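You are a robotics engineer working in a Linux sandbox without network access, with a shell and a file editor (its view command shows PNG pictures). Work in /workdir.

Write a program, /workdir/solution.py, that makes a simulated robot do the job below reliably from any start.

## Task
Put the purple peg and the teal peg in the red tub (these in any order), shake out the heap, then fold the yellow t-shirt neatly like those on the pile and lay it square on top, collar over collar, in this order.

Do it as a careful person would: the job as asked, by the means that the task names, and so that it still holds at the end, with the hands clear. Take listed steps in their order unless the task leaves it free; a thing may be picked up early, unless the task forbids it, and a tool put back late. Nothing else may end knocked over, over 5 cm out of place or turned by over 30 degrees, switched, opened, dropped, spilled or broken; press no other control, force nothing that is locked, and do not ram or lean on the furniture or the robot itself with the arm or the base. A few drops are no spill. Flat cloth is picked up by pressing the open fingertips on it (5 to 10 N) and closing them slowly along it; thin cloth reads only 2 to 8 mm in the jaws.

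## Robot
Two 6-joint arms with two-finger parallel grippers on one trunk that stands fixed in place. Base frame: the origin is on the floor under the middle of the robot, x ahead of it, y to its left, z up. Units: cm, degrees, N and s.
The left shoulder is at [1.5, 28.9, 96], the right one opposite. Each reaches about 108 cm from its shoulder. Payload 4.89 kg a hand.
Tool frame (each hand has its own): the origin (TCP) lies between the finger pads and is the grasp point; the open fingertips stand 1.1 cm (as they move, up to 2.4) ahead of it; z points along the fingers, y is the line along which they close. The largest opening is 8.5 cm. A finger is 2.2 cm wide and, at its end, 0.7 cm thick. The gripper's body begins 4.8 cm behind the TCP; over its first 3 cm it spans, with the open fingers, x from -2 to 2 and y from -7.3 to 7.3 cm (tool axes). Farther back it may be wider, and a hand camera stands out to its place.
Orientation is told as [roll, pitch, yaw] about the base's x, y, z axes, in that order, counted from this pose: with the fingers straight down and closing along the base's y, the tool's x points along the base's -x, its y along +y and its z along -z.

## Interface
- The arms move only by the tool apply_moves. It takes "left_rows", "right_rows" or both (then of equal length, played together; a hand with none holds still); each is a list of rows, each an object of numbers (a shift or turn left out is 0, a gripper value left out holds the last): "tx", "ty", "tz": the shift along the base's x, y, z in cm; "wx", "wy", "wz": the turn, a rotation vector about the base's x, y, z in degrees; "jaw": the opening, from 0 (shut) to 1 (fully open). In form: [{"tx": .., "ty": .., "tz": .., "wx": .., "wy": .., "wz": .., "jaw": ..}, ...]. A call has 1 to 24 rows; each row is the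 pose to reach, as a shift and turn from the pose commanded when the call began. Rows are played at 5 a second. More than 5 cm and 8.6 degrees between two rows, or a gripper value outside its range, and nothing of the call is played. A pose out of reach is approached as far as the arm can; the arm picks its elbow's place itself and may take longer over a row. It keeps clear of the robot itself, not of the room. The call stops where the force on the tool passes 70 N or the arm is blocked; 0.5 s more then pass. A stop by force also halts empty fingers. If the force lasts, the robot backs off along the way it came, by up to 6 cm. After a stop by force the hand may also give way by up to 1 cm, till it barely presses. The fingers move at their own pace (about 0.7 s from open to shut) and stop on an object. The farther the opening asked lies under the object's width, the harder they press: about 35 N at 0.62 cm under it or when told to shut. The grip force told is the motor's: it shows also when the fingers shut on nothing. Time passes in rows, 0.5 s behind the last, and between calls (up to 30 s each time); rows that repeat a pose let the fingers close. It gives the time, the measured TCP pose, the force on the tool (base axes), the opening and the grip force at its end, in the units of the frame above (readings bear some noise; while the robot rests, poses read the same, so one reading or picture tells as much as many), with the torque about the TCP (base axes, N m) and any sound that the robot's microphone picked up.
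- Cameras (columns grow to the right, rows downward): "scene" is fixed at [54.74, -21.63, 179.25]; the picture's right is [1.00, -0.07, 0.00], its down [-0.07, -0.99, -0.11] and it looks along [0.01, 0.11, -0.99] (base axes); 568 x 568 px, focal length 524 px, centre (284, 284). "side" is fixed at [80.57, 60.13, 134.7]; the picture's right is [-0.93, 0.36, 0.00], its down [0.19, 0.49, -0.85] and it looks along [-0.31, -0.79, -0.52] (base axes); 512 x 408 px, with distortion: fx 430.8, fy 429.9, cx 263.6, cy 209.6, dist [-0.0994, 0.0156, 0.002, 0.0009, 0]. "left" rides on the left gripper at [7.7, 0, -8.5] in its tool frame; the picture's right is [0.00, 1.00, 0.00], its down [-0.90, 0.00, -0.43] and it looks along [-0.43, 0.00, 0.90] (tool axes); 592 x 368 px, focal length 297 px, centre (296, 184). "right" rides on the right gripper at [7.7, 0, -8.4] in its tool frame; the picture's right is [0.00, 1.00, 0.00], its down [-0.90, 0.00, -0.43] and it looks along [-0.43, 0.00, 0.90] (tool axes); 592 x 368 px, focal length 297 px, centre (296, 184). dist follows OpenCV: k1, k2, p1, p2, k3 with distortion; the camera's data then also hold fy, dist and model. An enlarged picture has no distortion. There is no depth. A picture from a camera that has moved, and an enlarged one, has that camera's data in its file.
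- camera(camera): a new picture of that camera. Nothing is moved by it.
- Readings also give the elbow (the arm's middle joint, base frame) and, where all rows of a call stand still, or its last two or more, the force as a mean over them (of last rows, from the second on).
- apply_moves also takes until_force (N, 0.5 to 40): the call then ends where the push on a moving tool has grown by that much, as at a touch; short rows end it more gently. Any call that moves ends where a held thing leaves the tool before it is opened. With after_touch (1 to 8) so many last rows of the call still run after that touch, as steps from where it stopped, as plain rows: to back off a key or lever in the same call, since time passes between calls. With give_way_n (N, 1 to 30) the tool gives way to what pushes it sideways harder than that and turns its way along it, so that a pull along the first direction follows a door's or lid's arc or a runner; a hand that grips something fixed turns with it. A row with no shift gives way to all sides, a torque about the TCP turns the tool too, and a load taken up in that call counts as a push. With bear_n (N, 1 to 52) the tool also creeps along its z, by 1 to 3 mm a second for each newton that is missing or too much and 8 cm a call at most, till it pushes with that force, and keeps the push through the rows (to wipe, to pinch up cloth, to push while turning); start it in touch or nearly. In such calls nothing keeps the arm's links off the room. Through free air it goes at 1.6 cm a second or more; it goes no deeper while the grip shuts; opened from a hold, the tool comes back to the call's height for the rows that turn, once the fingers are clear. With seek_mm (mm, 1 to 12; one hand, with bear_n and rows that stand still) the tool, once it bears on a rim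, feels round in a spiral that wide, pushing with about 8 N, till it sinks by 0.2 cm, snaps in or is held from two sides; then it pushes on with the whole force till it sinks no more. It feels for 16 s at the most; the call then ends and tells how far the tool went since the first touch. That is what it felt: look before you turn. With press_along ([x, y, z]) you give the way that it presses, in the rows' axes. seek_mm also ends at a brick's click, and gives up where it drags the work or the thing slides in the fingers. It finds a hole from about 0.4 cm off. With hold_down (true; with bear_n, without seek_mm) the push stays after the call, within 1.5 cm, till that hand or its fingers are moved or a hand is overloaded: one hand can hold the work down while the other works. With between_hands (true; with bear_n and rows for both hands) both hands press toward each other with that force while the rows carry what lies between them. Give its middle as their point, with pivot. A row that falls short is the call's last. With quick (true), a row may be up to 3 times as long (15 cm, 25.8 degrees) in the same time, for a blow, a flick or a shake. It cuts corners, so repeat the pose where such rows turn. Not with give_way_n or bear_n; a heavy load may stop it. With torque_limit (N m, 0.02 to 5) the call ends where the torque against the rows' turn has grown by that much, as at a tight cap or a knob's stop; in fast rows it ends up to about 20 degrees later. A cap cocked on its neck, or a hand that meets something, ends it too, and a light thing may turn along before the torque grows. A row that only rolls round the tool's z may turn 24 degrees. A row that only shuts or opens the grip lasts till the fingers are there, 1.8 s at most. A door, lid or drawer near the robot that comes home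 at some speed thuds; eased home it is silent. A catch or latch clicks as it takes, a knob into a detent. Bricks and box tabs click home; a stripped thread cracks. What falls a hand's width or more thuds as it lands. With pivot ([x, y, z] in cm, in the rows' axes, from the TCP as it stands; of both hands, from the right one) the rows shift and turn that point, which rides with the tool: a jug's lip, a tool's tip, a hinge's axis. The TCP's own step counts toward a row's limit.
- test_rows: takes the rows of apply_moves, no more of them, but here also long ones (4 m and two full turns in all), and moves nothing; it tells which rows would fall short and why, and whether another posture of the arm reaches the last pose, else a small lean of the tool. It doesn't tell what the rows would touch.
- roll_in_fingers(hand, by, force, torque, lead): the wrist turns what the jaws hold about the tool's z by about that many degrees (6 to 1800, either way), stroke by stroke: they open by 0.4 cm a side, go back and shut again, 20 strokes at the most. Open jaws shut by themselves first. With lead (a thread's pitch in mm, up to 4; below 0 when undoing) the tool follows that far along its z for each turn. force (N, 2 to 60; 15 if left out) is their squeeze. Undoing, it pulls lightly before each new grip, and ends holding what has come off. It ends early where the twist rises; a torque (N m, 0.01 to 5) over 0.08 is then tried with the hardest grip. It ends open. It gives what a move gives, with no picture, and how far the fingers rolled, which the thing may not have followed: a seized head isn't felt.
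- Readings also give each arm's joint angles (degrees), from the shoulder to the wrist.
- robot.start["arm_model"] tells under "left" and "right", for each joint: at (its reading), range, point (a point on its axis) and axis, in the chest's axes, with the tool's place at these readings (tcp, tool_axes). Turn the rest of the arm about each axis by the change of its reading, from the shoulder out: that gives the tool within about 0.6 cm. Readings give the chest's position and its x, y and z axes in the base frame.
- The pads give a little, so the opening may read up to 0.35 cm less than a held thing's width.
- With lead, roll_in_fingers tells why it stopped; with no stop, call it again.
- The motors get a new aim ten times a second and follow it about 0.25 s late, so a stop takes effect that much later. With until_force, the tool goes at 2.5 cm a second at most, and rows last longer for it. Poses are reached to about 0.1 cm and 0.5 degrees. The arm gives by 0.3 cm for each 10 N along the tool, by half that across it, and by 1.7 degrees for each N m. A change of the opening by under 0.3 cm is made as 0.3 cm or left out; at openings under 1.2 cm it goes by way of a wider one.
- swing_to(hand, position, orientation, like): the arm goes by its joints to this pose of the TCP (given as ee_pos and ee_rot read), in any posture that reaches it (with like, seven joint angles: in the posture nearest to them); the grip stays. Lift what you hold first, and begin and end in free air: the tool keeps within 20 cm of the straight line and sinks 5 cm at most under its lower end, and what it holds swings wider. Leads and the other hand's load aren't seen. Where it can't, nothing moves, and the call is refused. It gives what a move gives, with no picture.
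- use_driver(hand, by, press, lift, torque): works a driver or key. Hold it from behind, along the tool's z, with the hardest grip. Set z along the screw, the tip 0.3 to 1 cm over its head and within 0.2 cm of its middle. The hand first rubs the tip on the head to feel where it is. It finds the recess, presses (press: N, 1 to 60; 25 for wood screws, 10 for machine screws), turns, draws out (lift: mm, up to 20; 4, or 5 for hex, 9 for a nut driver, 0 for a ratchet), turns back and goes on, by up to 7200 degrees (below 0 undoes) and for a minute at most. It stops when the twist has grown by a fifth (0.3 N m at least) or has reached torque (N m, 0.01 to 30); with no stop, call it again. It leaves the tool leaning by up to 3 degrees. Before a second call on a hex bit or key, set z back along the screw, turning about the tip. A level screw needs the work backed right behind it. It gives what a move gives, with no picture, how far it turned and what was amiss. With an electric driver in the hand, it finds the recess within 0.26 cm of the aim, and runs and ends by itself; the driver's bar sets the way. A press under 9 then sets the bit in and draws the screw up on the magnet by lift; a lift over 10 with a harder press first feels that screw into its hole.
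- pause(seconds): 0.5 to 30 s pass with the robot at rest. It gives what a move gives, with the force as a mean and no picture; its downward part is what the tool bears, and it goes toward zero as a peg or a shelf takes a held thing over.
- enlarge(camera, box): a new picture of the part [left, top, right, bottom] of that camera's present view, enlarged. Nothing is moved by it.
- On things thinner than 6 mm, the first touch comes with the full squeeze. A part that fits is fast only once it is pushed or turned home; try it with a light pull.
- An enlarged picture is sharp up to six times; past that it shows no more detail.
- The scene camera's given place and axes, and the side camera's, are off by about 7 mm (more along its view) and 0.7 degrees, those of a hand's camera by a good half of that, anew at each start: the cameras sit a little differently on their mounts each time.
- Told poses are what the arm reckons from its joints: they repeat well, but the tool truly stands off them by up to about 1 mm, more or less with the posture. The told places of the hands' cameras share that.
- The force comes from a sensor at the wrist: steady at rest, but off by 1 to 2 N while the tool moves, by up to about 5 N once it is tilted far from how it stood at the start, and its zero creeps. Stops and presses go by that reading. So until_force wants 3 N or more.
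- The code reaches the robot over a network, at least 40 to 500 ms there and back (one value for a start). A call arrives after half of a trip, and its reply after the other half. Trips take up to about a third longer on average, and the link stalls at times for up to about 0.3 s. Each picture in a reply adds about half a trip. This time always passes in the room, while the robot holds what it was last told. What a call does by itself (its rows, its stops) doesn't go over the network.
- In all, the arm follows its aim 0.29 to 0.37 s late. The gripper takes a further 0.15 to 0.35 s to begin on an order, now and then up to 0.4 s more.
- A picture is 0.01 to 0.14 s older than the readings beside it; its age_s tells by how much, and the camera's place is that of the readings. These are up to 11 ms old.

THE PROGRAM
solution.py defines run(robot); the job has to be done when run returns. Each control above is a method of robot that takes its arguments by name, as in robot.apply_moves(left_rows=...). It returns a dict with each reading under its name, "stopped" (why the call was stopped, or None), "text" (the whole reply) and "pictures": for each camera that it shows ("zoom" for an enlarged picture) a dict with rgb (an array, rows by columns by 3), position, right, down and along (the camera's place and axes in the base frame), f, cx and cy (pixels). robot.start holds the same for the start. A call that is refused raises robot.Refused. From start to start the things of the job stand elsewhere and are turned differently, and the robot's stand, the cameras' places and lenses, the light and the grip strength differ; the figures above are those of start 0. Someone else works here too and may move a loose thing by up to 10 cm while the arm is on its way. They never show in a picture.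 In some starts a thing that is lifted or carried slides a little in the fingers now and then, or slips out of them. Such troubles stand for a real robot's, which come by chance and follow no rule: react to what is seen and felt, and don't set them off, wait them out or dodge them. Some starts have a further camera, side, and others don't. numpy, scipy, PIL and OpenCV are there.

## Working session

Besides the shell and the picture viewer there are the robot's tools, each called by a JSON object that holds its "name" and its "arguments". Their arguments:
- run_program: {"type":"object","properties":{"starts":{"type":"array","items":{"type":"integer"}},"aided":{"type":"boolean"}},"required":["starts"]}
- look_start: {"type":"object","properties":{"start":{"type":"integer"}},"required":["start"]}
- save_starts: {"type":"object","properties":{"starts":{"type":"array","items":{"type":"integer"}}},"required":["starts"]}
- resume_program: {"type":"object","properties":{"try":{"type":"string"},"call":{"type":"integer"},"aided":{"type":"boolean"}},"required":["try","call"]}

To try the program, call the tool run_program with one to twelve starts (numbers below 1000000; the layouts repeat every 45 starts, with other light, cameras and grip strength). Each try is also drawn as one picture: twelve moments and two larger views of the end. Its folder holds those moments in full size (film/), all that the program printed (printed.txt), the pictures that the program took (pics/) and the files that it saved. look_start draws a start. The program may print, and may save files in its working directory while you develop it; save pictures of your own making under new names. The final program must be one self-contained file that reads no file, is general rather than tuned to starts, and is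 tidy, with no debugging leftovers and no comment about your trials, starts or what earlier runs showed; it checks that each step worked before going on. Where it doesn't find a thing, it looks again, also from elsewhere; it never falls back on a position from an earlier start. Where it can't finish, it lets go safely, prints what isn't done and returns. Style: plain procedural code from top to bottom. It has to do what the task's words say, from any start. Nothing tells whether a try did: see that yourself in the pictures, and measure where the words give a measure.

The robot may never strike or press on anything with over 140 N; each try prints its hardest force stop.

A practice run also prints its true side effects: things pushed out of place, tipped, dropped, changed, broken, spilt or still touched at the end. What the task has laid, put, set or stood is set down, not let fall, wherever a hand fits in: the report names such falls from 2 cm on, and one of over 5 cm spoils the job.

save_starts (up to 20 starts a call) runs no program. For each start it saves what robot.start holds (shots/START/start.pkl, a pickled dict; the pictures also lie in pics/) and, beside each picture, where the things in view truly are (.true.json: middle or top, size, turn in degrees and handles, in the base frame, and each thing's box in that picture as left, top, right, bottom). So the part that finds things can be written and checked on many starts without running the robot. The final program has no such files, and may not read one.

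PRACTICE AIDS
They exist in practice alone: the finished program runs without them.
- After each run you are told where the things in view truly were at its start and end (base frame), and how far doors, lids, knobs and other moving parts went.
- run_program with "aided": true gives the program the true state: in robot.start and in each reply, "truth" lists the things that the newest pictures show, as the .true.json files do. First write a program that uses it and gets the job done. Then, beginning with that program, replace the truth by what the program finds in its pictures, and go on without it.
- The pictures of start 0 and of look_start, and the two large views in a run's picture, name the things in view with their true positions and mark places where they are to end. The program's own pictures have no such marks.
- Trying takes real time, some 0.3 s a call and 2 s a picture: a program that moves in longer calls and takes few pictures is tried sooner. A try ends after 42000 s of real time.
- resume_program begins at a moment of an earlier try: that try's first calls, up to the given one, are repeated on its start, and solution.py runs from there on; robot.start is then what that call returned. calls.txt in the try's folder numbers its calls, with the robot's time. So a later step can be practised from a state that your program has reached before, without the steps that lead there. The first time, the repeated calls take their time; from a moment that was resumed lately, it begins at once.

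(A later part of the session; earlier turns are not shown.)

{"name": "run_program", "arguments": {"starts": [711,713,716,720,724,728,732,736,740,744,748,752]}}

```text
start 711: the program ran to its end; ended at 286 s after 139 calls; force stops 0; side effects: none; picture: runs/025_start711/film.png
truly, at the start (base frame, cm): purple peg middle [69.0, -26.1, 74.8], turned -28.0 degrees; red tub top [45.9, -0.7, 74.4], turned 146.0 degrees; teal peg middle [81.3, -34.5, 74.8], turned -108.0 degrees; yellow t-shirt middle [78.2, -2.3, 77.2], its own corners (two of the hem, then the upper outer ends) [[83.5, 3.6, 74.1], [79.0, -2.1, 74.1], [67.8, 1.2, 74.1], [87.5, -3.8, 74.1]], the middle of its top edge [70.7, -6.6, 74.5], 21% lying open; small washing basket middle [71.5, 29.9, 78.2], turned -149.0 degrees; red tub middle [45.9, -0.7, 75.5], turned -34.0 degrees
truly, at the end (base frame, cm): purple peg middle [48.6, 0.5, 75.2], turned -35.0 degrees; red tub top [46.1, -0.4, 74.4], turned 147.0 degrees; teal peg middle [43.8, -0.3, 75.2], turned 146.0 degrees; yellow t-shirt middle [100.6, -42.0, 79.6], its own corners (two of the hem, then the upper outer ends) [[101.9, -33.4, 78.6], [106.3, -35.1, 78.6], [99.1, -35.1, 80.9], [106.3, -40.1, 79.1]], the middle of its top edge [103.1, -30.7, 78.4], 27% lying open; folded blue t-shirt middle [99.8, -41.8, 77.1], turned -26.0 degrees; folded green t-shirt middle [99.7, -40.3, 75.0], turned -24.0 degrees; small washing basket middle [71.5, 29.9, 78.2], turned -149.0 degrees

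start 713: the program ran to its end; ended at 292 s after 131 calls; force stops 0; side effects: none; picture: runs/025_start713/film.png
truly, at the start (base frame, cm): purple peg middle [67.5, -21.9, 74.8], turned -22.0 degrees; red tub top [45.3, 0.3, 74.4], turned 152.0 degrees; teal peg middle [82.1, -31.5, 74.8], turned -166.0 degrees; yellow t-shirt middle [78.2, -2.3, 77.2], its own corners (two of the hem, then the upper outer ends) [[83.5, 3.6, 74.1], [79.0, -2.1, 74.1], [67.8, 1.2, 74.1], [87.5, -3.8, 74.1]], the middle of its top edge [70.7, -6.6, 74.5], 21% lying open; small washing basket middle [70.8, 31.9, 78.2], turned -145.0 degrees; red tub middle [45.3, 0.3, 75.5], turned -28.0 degrees
truly, at the end (base frame, cm): purple peg middle [47.5, 1.3, 75.2], turned -31.0 degrees; red tub top [45.3, 0.3, 74.4], turned 152.0 degrees; teal peg middle [42.8, 0.1, 75.2], turned 153.0 degrees; yellow t-shirt middle [103.0, -37.3, 79.5], its own corners (two of the hem, then the upper outer ends) [[105.9, -26.4, 78.4], [109.3, -33.7, 79.8], [102.8, -31.6, 80.0], [108.0, -37.3, 80.2]], the middle of its top edge [110.0, -28.8, 77.7], 27% lying open; folded blue t-shirt middle [102.2, -37.7, 77.1], turned -35.0 degrees; folded green t-shirt middle [102.2, -35.8, 75.0], turned -37.0 degrees; small washing basket middle [70.8, 31.9, 78.2], turned -145.0 degrees

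start 716: the program ran to its end; ended at 310 s after 143 calls; force stops 0; side effects: none; picture: runs/025_start716/film.png
truly, at the start (base frame, cm): purple peg middle [69.1, -25.8, 74.8], turned -101.0 degrees; red tub top [46.1, 8.1, 74.4], turned 143.0 degrees; teal peg middle [81.6, -24.2, 74.8], turned -170.0 degrees; yellow t-shirt middle [78.2, -2.3, 77.2], its own corners (two of the hem, then the upper outer ends) [[83.5, 3.6, 74.1], [79.0, -2.1, 74.1], [67.8, 1.2, 74.1], [87.5, -3.8, 74.1]], the middle of its top edge [70.7, -6.6, 74.5], 21% lying open; red tub middle [46.1, 8.1, 75.5], turned -37.0 degrees; small washing basket middle [71.9, 32.8, 78.2], turned -148.0 degrees
truly, at the end (base frame, cm): purple peg middle [48.6, 8.4, 75.2], turned 138.0 degrees; red tub top [46.1, 8.1, 74.4], turned 143.0 degrees; teal peg middle [43.6, 8.0, 75.2], turned 142.0 degrees; yellow t-shirt middle [101.4, -44.4, 79.5], its own corners (two of the hem, then the upper outer ends) [[108.4, -36.0, 78.8], [110.0, -41.8, 78.5], [101.7, -40.0, 80.5], [109.3, -45.4, 79.6]], the middle of its top edge [110.7, -37.4, 78.3], 27% lying open; folded blue t-shirt middle [101.7, -44.2, 77.1], turned -60.0 degrees; folded green t-shirt middle [102.3, -43.5, 75.0], turned -63.0 degrees; small washing basket middle [71.9, 32.8, 78.2], turned -148.0 degrees

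start 720: the program ran to its end; ended at 317 s after 141 calls; force stops 0; side effects: line pile was pushed out of place; picture: runs/025_start720/film.png
truly, at the start (base frame, cm): purple peg middle [68.5, -25.4, 74.8], turned 7.0 degrees; red tub top [46.1, 0.0, 74.4], turned 158.0 degrees; teal peg middle [85.9, -29.9, 74.8], turned -168.0 degrees; yellow t-shirt middle [80.9, -4.1, 77.2], its own corners (two of the hem, then the upper outer ends) [[75.6, -10.0, 74.1], [80.1, -4.3, 74.1], [91.3, -7.5, 74.1], [71.6, -2.5, 74.1]], the middle of its top edge [88.4, 0.3, 74.5], 20% lying open; red tub middle [46.1, 0.0, 75.5], turned -22.0 degrees; small washing basket middle [70.2, 26.7, 78.2], turned -132.0 degrees
truly, at the end (base frame, cm): purple peg middle [48.0, 0.1, 75.2], turned -29.0 degrees; red tub top [45.8, -0.7, 74.4], turned 159.0 degrees; teal peg middle [43.3, -1.8, 75.2], turned 158.0 degrees; yellow t-shirt middle [98.9, -46.9, 79.5], its own corners (two of the hem, then the upper outer ends) [[103.8, -39.0, 78.7], [105.0, -44.3, 79.9], [106.5, -45.2, 80.3], [105.3, -47.1, 79.6]], the middle of its top edge [107.5, -41.7, 77.5], 26% lying open; folded blue t-shirt middle [97.7, -47.9, 77.1], turned -65.0 degrees; folded green t-shirt middle [101.3, -42.4, 75.0], turned -40.0 degrees; small washing basket middle [70.2, 26.7, 78.2], turned -132.0 degrees
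Not done: lay it square on the pile (the top of the pile has been twisted by 26 degrees).

start 724: the program ran to its end; ended at 358 s after 141 calls; force stops 0; side effects: none; picture: runs/025_start724/film.png
truly, at the start (base frame, cm): purple peg middle [64.0, -32.4, 74.8], turned -104.0 degrees; red tub top [43.8, -0.8, 74.4], turned 138.0 degrees; teal peg middle [77.9, -44.2, 74.8], turned 47.0 degrees; yellow t-shirt middle [74.7, -12.9, 77.2], its own corners (two of the hem, then the upper outer ends) [[79.9, -7.0, 74.1], [75.5, -12.7, 74.1], [64.3, -9.4, 74.1], [84.0, -14.5, 74.1]], the middle of its top edge [67.2, -17.2, 74.5], 21% lying open; small washing basket middle [65.1, 21.1, 78.2], turned -134.0 degrees; red tub middle [43.8, -0.8, 75.5], turned -42.0 degrees
truly, at the end (base frame, cm): purple peg middle [46.2, -0.4, 75.2], turned 133.0 degrees; red tub top [43.8, -0.8, 74.4], turned 138.0 degrees; teal peg middle [41.3, -0.4, 75.2], turned -43.0 degrees; yellow t-shirt middle [98.3, -56.1, 79.7], its own corners (two of the hem, then the upper outer ends) [[104.8, -47.8, 78.4], [103.6, -51.8, 79.5], [100.0, -50.6, 80.5], [105.6, -59.3, 78.7]], the middle of its top edge [107.2, -47.9, 78.2], 25% lying open; folded blue t-shirt middle [98.9, -55.6, 77.1], turned -57.0 degrees; folded green t-shirt middle [99.7, -55.0, 75.0], turned -60.0 degrees; small washing basket middle [65.1, 21.1, 78.2], turned -134.0 degrees

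start 728: the program ran to its end; ended at 324 s after 129 calls; force stops 0; side effects: none; picture: runs/025_start728/film.png
truly, at the start (base frame, cm): purple peg middle [68.4, -29.6, 74.8], turned -144.0 degrees; red tub top [42.4, -1.0, 74.4], turned 130.0 degrees; teal peg middle [82.3, -36.5, 74.8], turned -79.0 degrees; yellow t-shirt middle [78.2, -9.4, 77.2], its own corners (two of the hem, then the upper outer ends) [[83.5, -3.4, 74.1], [79.0, -9.2, 74.1], [67.8, -5.9, 74.1], [87.5, -10.9, 74.1]], the middle of its top edge [70.7, -13.7, 74.5], 21% lying open; red tub middle [42.4, -1.0, 75.5], turned -50.0 degrees; small washing basket middle [70.2, 24.9, 78.2], turned -137.0 degrees
truly, at the end (base frame, cm): purple peg middle [44.7, -1.4, 75.2], turned 124.0 degrees; red tub top [42.2, -1.2, 74.4], turned 130.0 degrees; teal peg middle [39.6, -0.7, 75.2], turned -51.0 degrees; yellow t-shirt middle [98.7, -47.0, 79.8], its own corners (two of the hem, then the upper outer ends) [[103.5, -38.1, 78.5], [106.2, -43.3, 78.7], [99.9, -42.0, 81.0], [105.1, -46.0, 79.5]], the middle of its top edge [106.7, -38.5, 78.3], 27% lying open; folded blue t-shirt middle [98.6, -46.5, 77.1], turned -44.0 degrees; folded green t-shirt middle [99.0, -45.5, 75.0], turned -46.0 degrees; small washing basket middle [70.2, 24.9, 78.2], turned -137.0 degrees

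start 732: the program ran to its end; ended at 366 s after 152 calls; force stops 0; side effects: none; picture: runs/025_start732/film.png
truly, at the start (base frame, cm): purple peg middle [70.6, -26.5, 74.8], turned -110.0 degrees; red tub top [48.4, 0.8, 74.4], turned 135.0 degrees; teal peg middle [85.1, -29.5, 74.8], turned 102.0 degrees; yellow t-shirt middle [81.8, -5.8, 77.2], its own corners (two of the hem, then the upper outer ends) [[87.0, 0.1, 74.1], [82.5, -5.6, 74.1], [71.3, -2.4, 74.1], [91.1, -7.4, 74.1]], the middle of its top edge [74.2, -10.2, 74.5], 21% lying open; red tub middle [48.4, 0.8, 75.5], turned -45.0 degrees; small washing basket middle [74.1, 24.9, 78.2], turned -134.0 degrees
truly, at the end (base frame, cm): purple peg middle [50.9, 1.1, 75.2], turned 129.0 degrees; red tub top [48.4, 0.8, 74.4], turned 135.0 degrees; teal peg middle [46.2, 1.2, 75.2], turned 135.0 degrees; yellow t-shirt middle [104.8, -41.7, 79.4], its own corners (two of the hem, then the upper outer ends) [[108.0, -31.2, 79.1], [110.0, -33.9, 78.9], [103.2, -37.4, 80.1], [111.4, -39.4, 79.1]], the middle of its top edge [106.3, -30.4, 79.5], 26% lying open; folded blue t-shirt middle [103.6, -40.7, 77.1], turned -15.0 degrees; folded green t-shirt middle [103.5, -39.9, 75.0], turned -18.0 degrees

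start 736: the program ran to its end; ended at 297 s after 142 calls; force stops 0; side effects: none; picture: runs/025_start736/film.png
truly, at the start (base frame, cm): purple peg middle [71.6, -30.7, 74.8], turned 36.0 degrees; red tub top [50.5, -0.7, 74.4], turned 99.0 degrees; teal peg middle [83.6, -38.2, 74.8], turned 142.0 degrees; yellow t-shirt middle [77.3, -7.6, 77.2], its own corners (two of the hem, then the upper outer ends) [[72.1, -13.5, 74.1], [76.5, -7.8, 74.1], [87.8, -11.1, 74.1], [68.0, -6.1, 74.1]], the middle of its top edge [84.9, -3.3, 74.5], 20% lying open; small washing basket middle [65.8, 21.2, 78.2], turned -130.0 degrees; red tub middle [50.5, -0.7, 75.5], turned -81.0 degrees
truly, at the end (base frame, cm): purple peg middle [52.3, -2.4, 75.2], turned -84.0 degrees; red tub top [50.1, -0.8, 74.4], turned 99.0 degrees; teal peg middle [48.6, 0.8, 75.2], turned 100.0 degrees; yellow t-shirt middle [99.1, -52.5, 79.8], its own corners (two of the hem, then the upper outer ends) [[100.3, -43.7, 78.9], [107.0, -50.2, 78.8], [99.4, -48.8, 81.5], [97.0, -45.5, 80.1]], the middle of its top edge [106.2, -43.5, 78.1], 25% lying open; folded blue t-shirt middle [98.8, -52.1, 77.1], turned -39.0 degrees; folded green t-shirt middle [99.1, -50.3, 75.0], turned -41.0 degrees; small washing basket middle [65.8, 21.2, 78.2], turned -130.0 degrees

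start 740: the program ran to its end; ended at 348 s after 140 calls; force stops 0; side effects: none; picture: runs/025_start740/film.png
truly, at the start (base frame, cm): purple peg middle [68.1, -24.3, 74.8], turned -52.0 degrees; red tub top [45.8, -0.8, 74.4], turned 148.0 degrees; teal peg middle [82.1, -28.4, 74.8], turned 140.0 degrees; yellow t-shirt middle [78.2, -2.3, 77.2], its own corners (two of the hem, then the upper outer ends) [[83.5, 3.6, 74.1], [79.0, -2.1, 74.1], [67.8, 1.2, 74.1], [87.5, -3.8, 74.1]], the middle of its top edge [70.7, -6.6, 74.5], 21% lying open; red tub middle [45.8, -0.8, 75.5], turned -32.0 degrees; small washing basket middle [72.7, 33.5, 78.2], turned -135.0 degrees; folded blue t-shirt middle [96.0, -42.0, 77.1], turned -42.0 degrees
truly, at the end (base frame, cm): purple peg middle [48.3, -0.3, 75.2], turned -36.0 degrees; red tub top [45.8, -0.8, 74.4], turned 148.0 degrees; teal peg middle [43.4, -1.0, 75.2], turned 148.0 degrees; yellow t-shirt middle [96.7, -42.2, 79.6], its own corners (two of the hem, then the upper outer ends) [[102.7, -33.3, 78.5], [105.0, -37.8, 78.5], [98.0, -39.4, 80.8], [100.0, -42.3, 79.2]], the middle of its top edge [103.7, -34.0, 78.9], 26% lying open; folded blue t-shirt middle [96.0, -42.0, 77.1], turned -42.0 degrees; folded green t-shirt middle [96.4, -40.7, 75.0], turned -44.0 degrees; small washing basket middle [72.7, 33.5, 78.2], turned -135.0 degrees

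start 744: the program ran to its end; ended at 283 s after 134 calls; force stops 0; side effects: none; picture: runs/025_start744/film.png
truly, at the start (base frame, cm): purple peg middle [73.7, -26.9, 74.8], turned -110.0 degrees; red tub top [49.8, 0.0, 74.4], turned 163.0 degrees; teal peg middle [84.1, -29.2, 74.8], turned -19.0 degrees; yellow t-shirt middle [81.8, -5.8, 77.2], its own corners (two of the hem, then the upper outer ends) [[87.0, 0.1, 74.1], [82.5, -5.6, 74.1], [71.3, -2.4, 74.1], [91.1, -7.4, 74.1]], the middle of its top edge [74.2, -10.2, 74.5], 21% lying open; red tub middle [49.8, 0.0, 75.5], turned -17.0 degrees; small washing basket middle [72.4, 26.4, 78.2], turned -125.0 degrees
truly, at the end (base frame, cm): purple peg middle [50.9, 1.8, 75.2], turned 159.0 degrees; red tub top [48.6, 0.3, 74.4], turned 164.0 degrees; teal peg middle [46.4, -0.3, 75.2], turned -15.0 degrees; yellow t-shirt middle [108.4, -46.9, 79.5], its own corners (two of the hem, then the upper outer ends) [[112.4, -41.1, 78.3], [114.6, -46.5, 79.0], [110.6, -39.6, 80.0], [117.6, -40.9, 78.4]], the middle of its top edge [116.1, -37.4, 76.5], 28% lying open; folded blue t-shirt middle [107.5, -47.1, 77.1], turned -37.0 degrees; folded green t-shirt middle [107.6, -45.5, 75.0], turned -40.0 degrees; small washing basket middle [72.4, 26.4, 78.2], turned -125.0 degrees

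start 748: the program ran to its end; ended at 322 s after 152 calls; force stops 0; side effects: none; picture: runs/025_start748/film.png
truly, at the start (base frame, cm): purple peg middle [69.4, -26.5, 74.8], turned -73.0 degrees; red tub top [44.6, 4.5, 74.4], turned 154.0 degrees; teal peg middle [84.7, -32.3, 74.8], turned 144.0 degrees; yellow t-shirt middle [78.2, -2.3, 77.2], its own corners (two of the hem, then the upper outer ends) [[83.5, 3.6, 74.1], [79.0, -2.1, 74.1], [67.8, 1.2, 74.1], [87.5, -3.8, 74.1]], the middle of its top edge [70.7, -6.6, 74.5], 21% lying open; red tub middle [44.6, 4.5, 75.5], turned -26.0 degrees; small washing basket middle [69.7, 31.7, 78.2], turned -130.0 degrees
truly, at the end (base frame, cm): purple peg middle [47.0, 5.5, 75.2], turned -29.0 degrees; red tub top [44.6, 4.6, 74.4], turned 154.0 degrees; teal peg middle [42.1, 4.2, 75.2], turned 153.0 degrees; yellow t-shirt middle [102.4, -39.8, 79.5], its own corners (two of the hem, then the upper outer ends) [[107.7, -33.7, 78.7], [110.8, -36.6, 78.7], [102.6, -35.0, 79.8], [112.4, -40.8, 79.0]], the middle of its top edge [110.7, -31.5, 77.5], 25% lying open; folded blue t-shirt middle [102.2, -40.8, 77.1], turned -53.0 degrees; folded green t-shirt middle [104.8, -37.8, 75.0], turned -49.0 degrees; small washing basket middle [69.7, 31.7, 78.2], turned -130.0 degrees

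start 752: the program ran to its end; ended at 336 s after 131 calls; force stops 0; side effects: none; picture: runs/025_start752/film.png
truly, at the start (base frame, cm): purple peg middle [68.2, -18.9, 74.8], turned 10.0 degrees; red tub top [49.0, 7.9, 74.4], turned 122.0 degrees; teal peg middle [87.5, -28.2, 74.8], turned 44.0 degrees; yellow t-shirt middle [81.8, 1.2, 77.2], its own corners (two of the hem, then the upper outer ends) [[87.0, 7.2, 74.1], [82.5, 1.4, 74.1], [71.3, 4.7, 74.1], [91.1, -0.3, 74.1]], the middle of its top edge [74.2, -3.1, 74.5], 21% lying open; red tub middle [49.0, 7.9, 75.5], turned -58.0 degrees; small washing basket middle [74.9, 32.7, 78.2], turned -115.0 degrees
truly, at the end (base frame, cm): purple peg middle [51.5, 7.3, 75.2], turned -61.0 degrees; red tub top [49.0, 7.9, 74.4], turned 122.0 degrees; teal peg middle [47.0, 8.5, 75.2], turned -58.0 degrees; yellow t-shirt middle [107.8, -33.3, 79.7], its own corners (two of the hem, then the upper outer ends) [[111.7, -25.5, 78.5], [114.6, -29.6, 78.6], [107.4, -28.0, 80.7], [115.1, -31.6, 79.6]], the middle of its top edge [115.4, -24.8, 77.0], 26% lying open; folded blue t-shirt middle [106.7, -33.5, 77.1], turned -38.0 degrees; folded green t-shirt middle [106.9, -32.0, 75.0], turned -40.0 degrees; small washing basket middle [74.9, 32.7, 78.2], turned -115.0 degrees
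```

```bash
cd /workdir && cat > true025.txt <<'EOF'
711 99.8 -41.8 -26 99.7 -40.3 -24 103.1 -30.7 101.9 -33.4 106.3 -35.1 99.1 -35.1 106.3 -40.1
713 102.2 -37.7 -35 102.2 -35.8 -37 110.0 -28.8 105.9 -26.4 109.3 -33.7 102.8 -31.6 108.0 -37.3
716 101.7 -44.2 -60 102.3 -43.5 -63 110.7 -37.4 108.4 -36.0 110.0 -41.8 101.7 -40.0 109.3 -45.4
720 97.7 -47.9 -65 101.3 -42.4 -40 107.5 -41.7 103.8 -39.0 105.0 -44.3 106.5 -45.2 105.3 -47.1
724 98.9 -55.6 -57 99.7 -55.0 -60 107.2 -47.9 104.8 -47.8 103.6 -51.8 100.0 -50.6 105.6 -59.3
728 98.6 -46.5 -44 99.0 -45.5 -46 106.7 -38.5 103.5 -38.1 106.2 -43.3 99.9 -42.0 105.1 -46.0
732 103.6 -40.7 -15 103.5 -39.9 -18 106.3 -30.4 108.0 -31.2 110.0 -33.9 103.2 -37.4 111.4 -39.4
736 98.8 -52.1 -39 99.1 -50.3 -41 106.2 -43.5 100.3 -43.7 107.0 -50.2 99.4 -48.8 97.0 -45.5
740 96.0 -42.0 -42 96.4 -40.7 -44 103.7 -34.0 102.7 -33.3 105.0 -37.8 98.0 -39.4 100.0 -42.3
744 107.5 -47.1 -37 107.6 -45.5 -40 116.1 -37.4 112.4 -41.1 114.6 -46.5 110.6 -39.6 117.6 -40.9
748 102.2 -40.8 -53 104.8 -37.8 -49 110.7 -31.5 107.7 -33.7 110.8 -36.6 102.6 -35.0 112.4 -40.8
752 106.7 -33.5 -38 106.9 -32.0 -40 115.4 -24.8 111.7 -25.5 114.6 -29.6 107.4 -28.0 115.1 -31.6
EOF
cat score2.py; head -3 true023.txt; cp solution.py bak/solution_025.py; cat runs/025_start*/printed.txt
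```

```text
"""score2.py RUN: the laid shirt of a final-build run in the frame of the true pile (from trueRUN.txt)"""
import sys,glob,numpy as np,cv2
from replay import pic
from ortho import sheet
exec(''.join(l for f in sorted(glob.glob('/workdir/src/p/*.py')) for l in open(f) if not l.rstrip().endswith('#dev')))
def frame_view(p,c,ax,z,s=11,hw=16,hl=17):
    v,u=np.indices((2*hl*s,2*hw*s)); W=c+((hl-v/s)[...,None]*ax+(hw-u/s)[...,None]*left_of(ax))
    r=np.dstack([W,np.full(u.shape,z)])-p['position']; d=r@p['along']
    return cv2.remap(p['rgb'],(p['cx']+p['f']*(r@p['right'])/d).astype('f4'),(p['cy']+p['f']*(r@p['down'])/d).astype('f4'),cv2.INTER_CUBIC)
def ld(f):
    p=pic(f); p['tint']=tints(p['rgb']); rows,columns=np.indices(p['rgb'].shape[:2]); p['tint'][((rows-p['cy'])/p['f']>0.13)&(abs(columns-p['cx'])/p['f']>3.25/10.8)]=np.nan; return p
run=sys.argv[1]; ims=[]
for l in open(f'/workdir/true{run}.txt'):
    n,*v=l.split(); v=np.array(v,float)
    if len(sys.argv)>2 and n not in sys.argv[2].split(','): continue
    fs=[f for f in sorted(glob.glob(f'/workdir/runs/{run}_start{n}/pics/*.png')) if '000_' not in f]
    state['table']=74; map_table([ld(f) for f in fs[:2]]); ps=[ld(f) for f in fs[-2:]]
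    c,ax=v[:2],heading(v[2]+90); m=find_folded(ps,5.2); P=(cells(m)-c)@axes_of(ax).T
    lo,hi=P.min(0)-.12,P.max(0)+.12; plo,phi=np.percentile(P,2,0),np.percentile(P,98,0); r=rectangle(P); nk=axes_of(ax)@(v[6:8]-c)
    e=[-lo[0]-11.45,hi[0]-11.45,hi[1]-9.45,-lo[1]-9.45]
    txt='%.1fx%.1f f%+.1f c%+.1f l%+.1f r%+.1f fill%.2f'%(hi[1]-lo[1],hi[0]-lo[0],*e,len(P)*CELL**2/np.prod(hi-lo))
    print(n.ljust(4),txt,'own %.1fx%.1f a%+.0f fill %.2f'%(r['width'],r['length'],wrap(angle_of(r['axis']),90),len(P)*CELL**2/(r['width']+.25)/(r['length']+.25)),'out %.1f'%max((plo-lo).max(),(hi-phi).max()),'neck',nk.round(1),'blue-green',(axes_of(ax)@(c-v[3:5])).round(1),v[2]-v[5])
    s=10
    for p in ps:
        im=frame_view(p,c,ax,79.2,s).copy(); px=lambda q:(int((16-q[1])*s),int((17-q[0])*s))
        cv2.rectangle(im,px((11.45,9.45)),px((-11.45,-9.45)),(0,0,0),1)
        for q in v[6:].reshape(-1,2): cv2.circle(im,px(axes_of(ax)@(q-c)),2,(255,0,255),1)
        cv2.putText(im,run+'/'+n,(3,12),0,.42,(200,0,200)); cv2.putText(im,txt,(1,im.shape[0]-4),0,.37,(0,0,0)); ims.append(im)
sheet(ims,6)
618 108.0 -42.9 -66 108.4 -42.0 -68 116.7 -36.8 113.3 -35.8 113.6 -43.4 116.6 -48.7 112.4 -42.8
596 109.9 -31.9 -54 110.8 -31.4 -57 114.9 -22.6 111.5 -21.7 114.3 -26.5 107.5 -26.3 113.4 -30.8
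35 105.3 -40.8 -54 106.2 -40.4 -56 115.0 -34.4 111.8 -31.6 113.1 -37.1 113.7 -39.9 109.0 -39.8
Not done: lay it square on the pile (the top of the pile has been twisted by 26 degrees).
```

```bash
cd /workdir && python3 score2.py 025
```

```text
711  20.8x22.8 f-1.3 c+1.2 l+1.1 r+0.8 fill0.83 own 20.4x22.4 a+4 fill 0.84 out 1.6 neck [11.4  1.9] blue-green [-1.3 -0.7] -2.0
713  19.8x23.1 f-1.1 c+1.3 l+0.4 r+0.5 fill0.80 own 19.7x21.9 a-5 fill 0.83 out 1.5 neck [11.8 -1.3] blue-green [-1.6 -1.1] 2.0
716  20.3x23.0 f-1.0 c+1.0 l+1.1 r+0.3 fill0.84 own 19.8x22.9 a+3 fill 0.84 out 1.5 neck [11.2  1.4] blue-green [-0.9 -0.3] 3.0
720  20.2x22.8 f-0.9 c+0.8 l+1.4 r-0.1 fill0.76 own 18.3x21.1 a+9 fill 0.88 out 1.5 neck [11.5  1.5] blue-green [-5.6 -3.5] -25.0
724  18.8x23.2 f-0.5 c+0.8 l-0.1 r+0.0 fill0.80 own 18.3x22.9 a+5 fill 0.81 out 1.5 neck [11.2  1.9] blue-green [-1.  -0.1] 3.0
728  20.1x23.2 f-0.2 c+0.5 l+0.3 r+0.8 fill0.81 own 19.9x22.7 a-2 fill 0.82 out 1.4 neck [11.4 -0.3] blue-green [-1.  -0.4] 2.0
732  20.5x22.7 f-0.2 c+0.0 l-1.1 r+2.7 fill0.82 own 20.4x22.1 a-6 fill 0.83 out 1.3 neck [10.6  0.1] blue-green [-0.7 -0.3] 3.0
736  18.0x23.3 f+0.0 c+0.3 l-1.2 r+0.3 fill0.82 own 17.7x23.0 a+0 fill 0.82 out 1.2 neck [11.3 -0.3] blue-green [-1.6 -0.9] 2.0
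740  20.7x21.9 f-1.2 c+0.2 l+0.2 r+1.6 fill0.83 own 20.5x21.4 a-2 fill 0.84 out 1.3 neck [11.1 -0.4] blue-green [-1.2 -0.6] 2.0
744  20.8x24.4 f-0.0 c+1.5 l+0.7 r+1.2 fill0.78 own 20.6x24.0 a-5 fill 0.79 out 1.5 neck [12.9 -1. ] blue-green [-1.3 -0.9] 3.0
748  19.5x22.1 f-2.3 c+1.6 l+1.2 r-0.6 fill0.84 own 19.3x21.9 a-0 fill 0.84 out 1.3 neck [12.4  2.3] blue-green [-3.9 -0.8] -4.0
752  19.9x22.5 f-1.2 c+0.7 l-0.4 r+1.3 fill0.81 own 19.6x21.7 a-7 fill 0.82 out 1.3 neck [12.2 -1.5] blue-green [-1.3 -0.8] 2.0
```

View /workdir/pics/m.png

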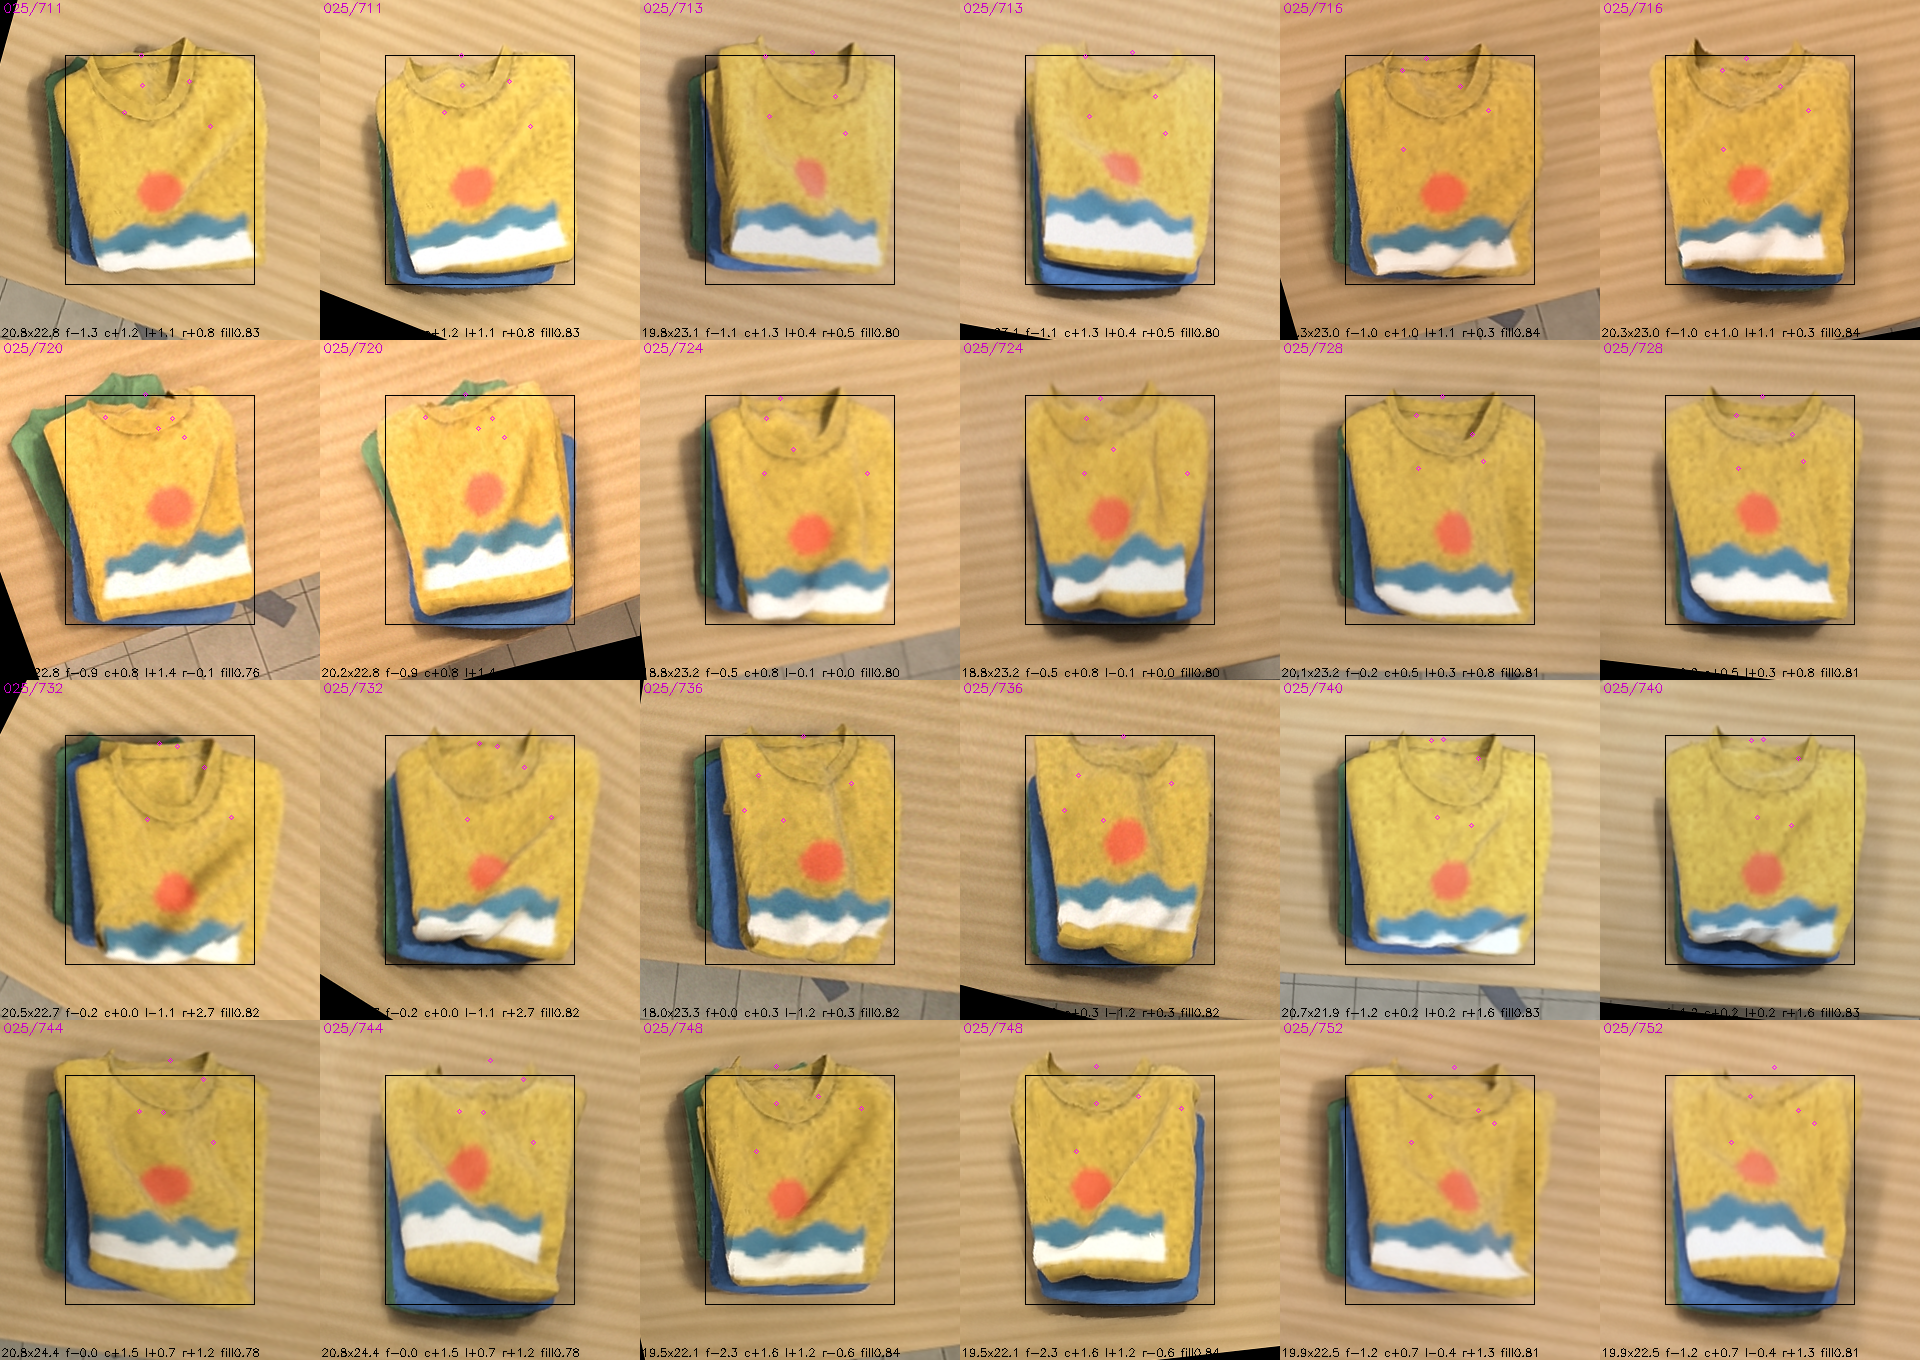

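```bash
cd /workdir && for d in runs/025_start*; do echo $d $(stat -c '%y' $d/pics/000_left.png | cut -c12-19) $(stat -c '%y' $d/solution.py | cut -c12-19) $(stat -c '%y' $d/film.png | cut -c12-19); done; for d in runs/023_start* runs/024_start*; do echo $d $(stat -c '%y' $d/solution.py | cut -c12-19) $(stat -c '%y' $d/film.png | cut -c12-19); done; grep -h "real" runs/022_start5*/log.txt | awk '{for(i=1;i<=NF;i++) if($i=="real") print $(i+1)}' | sort -n | tail -3; sed -n '/Drawing\|onto the pile/,$p' src/p/5_cloth.py | head -330
```

```text
runs/025_start711 00:00:00 07:42:01 00:00:00
runs/025_start713 00:00:00 07:40:58 00:00:00
runs/025_start716 00:00:00 07:40:57 00:00:00
runs/025_start720 00:00:00 07:40:58 00:00:00
runs/025_start724 00:00:00 07:40:58 00:00:00
runs/025_start728 00:00:00 07:40:58 00:00:00
runs/025_start732 00:00:00 07:42:03 00:00:00
runs/025_start736 00:00:00 07:42:01 00:00:00
runs/025_start740 00:00:00 07:42:00 00:00:00
runs/025_start744 00:00:00 07:42:02 00:00:00
runs/025_start748 00:00:00 07:42:02 00:00:00
runs/025_start752 00:00:00 07:40:58 00:00:00
runs/023_start35 03:25:50 00:00:00
runs/023_start36 03:24:49 00:00:00
runs/023_start37 03:25:43 00:00:00
runs/023_start38 03:25:48 00:00:00
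runs/023_start39 03:24:49 00:00:00
runs/023_start40 03:24:49 00:00:00
runs/023_start41 03:25:47 00:00:00
runs/023_start42 03:24:50 00:00:00
runs/023_start43 03:25:49 00:00:00
runs/023_start44 03:24:48 00:00:00
runs/023_start596 03:25:46 00:00:00
runs/023_start618 03:24:50 00:00:00
runs/024_start36 05:59:48 00:00:00
runs/024_start665 05:59:48 00:00:00
runs/024_start667 05:59:47 00:00:00
runs/024_start668 05:59:46 00:00:00
runs/024_start669 05:59:47 00:00:00
runs/024_start674 05:59:47 00:00:00
11725
11749
11801
    """Pinches the right corner of the last fold and draws the shirt by it up onto the pile. The hand pinches
    with a lean, so that righting it raises the other corner too. Near the end the left hand looks how the
    shirt trails, and the rest of the way is bent to set it straight."""
    shirt, folded = see_folded(front_up=True)
    axis, pile = folded["axis"], state["pile"]
    for inset in np.arange(2.3, 5.5, 0.5):
        grip = end_grip(shirt, folded, -1, inset)
        corner = held_corner(grip, folded)
        goal = pile["middle"] + (corner - OVERSHOOT) @ axes_of(pile["axis"])
        if reach_to("right", goal) < MAX_REACH:
            break
    note("inset", inset)  #dev
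    turn = wrap(angle_of(pile["axis"]) - angle_of(axis))
    pinch_edge({"right": grip}, axis, turn, FOLD_OPENING, 0.15, -CORNER_PITCH * left_of(axis))
    yaw, lean = state["right"][3], (12, -DRAG_PITCH) @ axes_of(axis)
    places, turns, last = drag_path(corner, axis, goal, pile["axis"])
    to_go = np.linalg.norm(places - goal, axis=1)
    stop = max(abs(to_go - LOOK_DISTANCE).argmin(), 2)
    note("drag", corner, goal, "held", state["right"], "stop", places[stop], turns[stop], turns[-1], to_go[stop])  #dev
    drag(drag_poses(places, turns, yaw, lean, pile["height"])[:stop + 1])

    collar_half = (folded["middle"] + (folded["length"] / 2 - 5.5) * axis - places[0]) @ axes_of(heading(turns[stop]))
    seen = see_collar_half(places[stop] + collar_half, heading(angle_of(axis) + turns[stop]))
    error = wrap(angle_of(seen - places[stop]) - angle_of(collar_half))
    wanted = (HEADING_AIM - error - 1.5 * (turns[-1] - turn)) / TURN_PER_SWERVE
    note("DRAG", state["right"], "error", error, "miss", turns[-1] - turn, "swerve", wanted); snap("drag", n=1)  #dev
    rest = np.column_stack([np.interp(-LAST_LEG * to_go[stop], -to_go[stop:], each[stop:]) for each in (*places.T, turns)])
    cramped = np.interp(reach_to("right", places).max(), (DRAG_REACH - 2, DRAG_REACH), (0, 1))
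    drag(drag_poses(bent_way(rest[:, :2], last, wanted, seen, cramped), rest[:, 2], yaw, lean, pile["height"]), 4.9)
    note("END", state["right"])  #dev
    release({"right": 2.0 * last}, 4.0)


def see_stack():
    """The cells of the shirt on the pile, and the pictures that they were taken from."""
    pictures = pile_pictures()
    shirt = find_folded(pictures, state["pile"]["height"] + 1.2)
    note("laid", measure_shirt(shirt, state["pile"]["axis"])); snap("laid", shirt)  #dev
    return shirt, pictures


def follow_pile(shirt, pictures):
    """Notes how far the top of the pile was drawn back and twisted as the shirt came up. Returns the twist."""
    pile = state["pile"]
    views = [from_above(picture, pile["height"] - 1.0) for picture in pictures]
    bare = np.any([blurred(coloured(view, "wood"), 0.3) > 0.6 for view in views], 0)
    belongs = agreed(views, "blue", 0.6) * 1.0 - bare
    telling = (belongs != 0) & (distance_from(shirt) > 0.3) & (np.linalg.norm(MAP - pile["middle"], axis=-1) < 20)
    points = (cells(telling)[::3] - pile["middle"]) @ axes_of(pile["axis"]).T + [COLLAR_STAND / 2, 0]
    belongs, half, costs = belongs[telling][::3], np.array([pile["length"], pile["width"]]) / 2, {}
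    for twist in range(-32, 1, 2):
        for ahead in np.arange(-5, 0.1, 0.5):
            for aside in np.arange(-3, 0.6, 0.5):
                outside = abs((points - [ahead, aside]) @ axes_of(heading(twist)).T) - half
                misplaced = np.clip(belongs * outside.max(1) - 0.3, 0, 1).sum()
                costs[ahead, aside, twist] = misplaced + 0.8 * (np.hypot(ahead, aside) - twist / 8)
    ahead, aside, twist = min(costs, key=costs.get)
    note("drawn", ahead, aside, twist)  #dev
    if ahead < -1 or twist < -5:
        pile["middle"] = pile["middle"] + PILE_FOLLOW * np.array([ahead, aside]) @ axes_of(pile["axis"])
        pile["axis"] = heading(angle_of(pile["axis"]) + PILE_FOLLOW * twist)
    return twist


def laid_edges(shirt):
    """Where the laid shirt begins and ends, as (ahead, to the left) of the pile's middle."""
    pile = state["pile"]
    return np.percentile((cells(shirt) - pile["middle"]) @ axes_of(pile["axis"]).T, (0.3, 99.7), axis=0)


def best_tug(shirt):
    """The tug at the left (1) or right (-1) corner of the last fold that would set the laid shirt squarest
    on the pile, as (side, back, outward), or None if none is worth it."""
    axis = state["pile"]["axis"]
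    skew = wrap(angle_of(measure_shirt(shirt, axis)["axis"]) - angle_of(axis))
    error = np.array([*laid_edges(shirt).mean(0), skew - USUAL_SKEW])
    costs = {None: ((error * ERROR_WEIGHTS) ** 2).sum() - LEAST_GAIN}
    for side in SIDE.values():
        for back in np.arange(1.2, 7.6, 0.2):
            for outward in np.arange(-0.3 * back, 6.6, 0.25):
                remaining = error + (back - PLEAT_SLACK, outward) @ TUG_EFFECT * (1, side, side)
                costs[side, back, outward] = ((remaining * ERROR_WEIGHTS) ** 2).sum() + 0.03 * back ** 2
    note("error", error, min(costs, key=costs.get), costs[None] + LEAST_GAIN, min(costs.values()))  #dev
    return min(costs, key=costs.get)


def tug_corner(shirt, side, back, outward):
    """Pinches a corner of the laid shirt's last fold and draws it out."""
    pile = state["pile"]
    laid = measure_shirt(shirt, pile["axis"])
    pinch_edge({"right": end_grip(shirt, laid, side, 2.3)}, laid["axis"], 0, FOLD_OPENING, pile["height"] + 0.35)
    held, way = state["right"], (-back, side * outward) @ axes_of(pile["axis"])
    places = within_reach("right", held[:2] + np.outer((0.4, 1), way))
    drag(drag_poses(places, (0, 0), held[3], held[4:6], pile["height"]), 1.5)
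    note("TUG", side, np.array([back, outward]), held, state["right"])  #dev
    release({"right": 2.0 * unit(way)}, 4.0)


def square_up():
    """Tugs at the laid shirt while that helps to square it with the pile, and checks its edges."""
    shirt, pictures = see_stack()
    twist = follow_pile(shirt, pictures)
    for _ in range(3):
        tug = best_tug(shirt)
        if tug is None:
            break
        try:
            tug_corner(shirt, *tug)
        except Mishap:
            note("MISSED", sys.exc_info()[1])  #dev
            let_go()
        shirt = see_stack()[0]
    pile = state["pile"]
    misfit = abs(abs(laid_edges(shirt)) - [pile["length"] / 2, pile["width"] / 2] - PILE_ROUNDING).max()
    note("misfit", misfit, laid_edges(shirt).ravel())  #dev
    if misfit > TOLERANCE:
        raise GiveUp("an edge of the shirt lies %.1f cm off the pile's" % misfit)
    if twist < -MOST_TWIST:
        raise GiveUp("the top of the pile has been twisted by %d degrees" % -twist)


def run(robot):
    state.clear()
    state.update(robot=robot, reply=robot.start, obstacles=[])
    variant()  #dev
    state.update({hand: measured_pose(hand, 0) for hand in HANDS})
    left_to_do = ["put the pegs in the tub", "shake out the heap", "fold the t-shirt", "lay it square on the pile"]
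    try:
        pictures = survey()
        snap("survey")  #dev
        put_pegs_in_tub(pictures)
        if ONLY_PEGS: return  #dev
        left_to_do.pop(0)
        study_pile(pictures)
        find_shirt(pictures, 2.0)
        map_table(pictures + look(state["shirt"] - [8, 0]))
        shirt, frame = shake_out()
        left_to_do.pop(0)
        fold_hem_up(fold_sides(shirt, frame), frame["axis"])
        left_to_do.pop(0)
        persist(turn_over)
        locate_pile()
        persist(draw_onto_pile)
        square_up()
        left_to_do.pop(0)
    except (Mishap, GiveUp, robot.Refused, ValueError, IndexError) as trouble:
        note("TROUBLE", trouble, __import__("traceback").format_exc()); fixed_shots("trouble")  #dev
        let_go()
        print("Not done: %s (%s)." % (", ".join(left_to_do), trouble))
```

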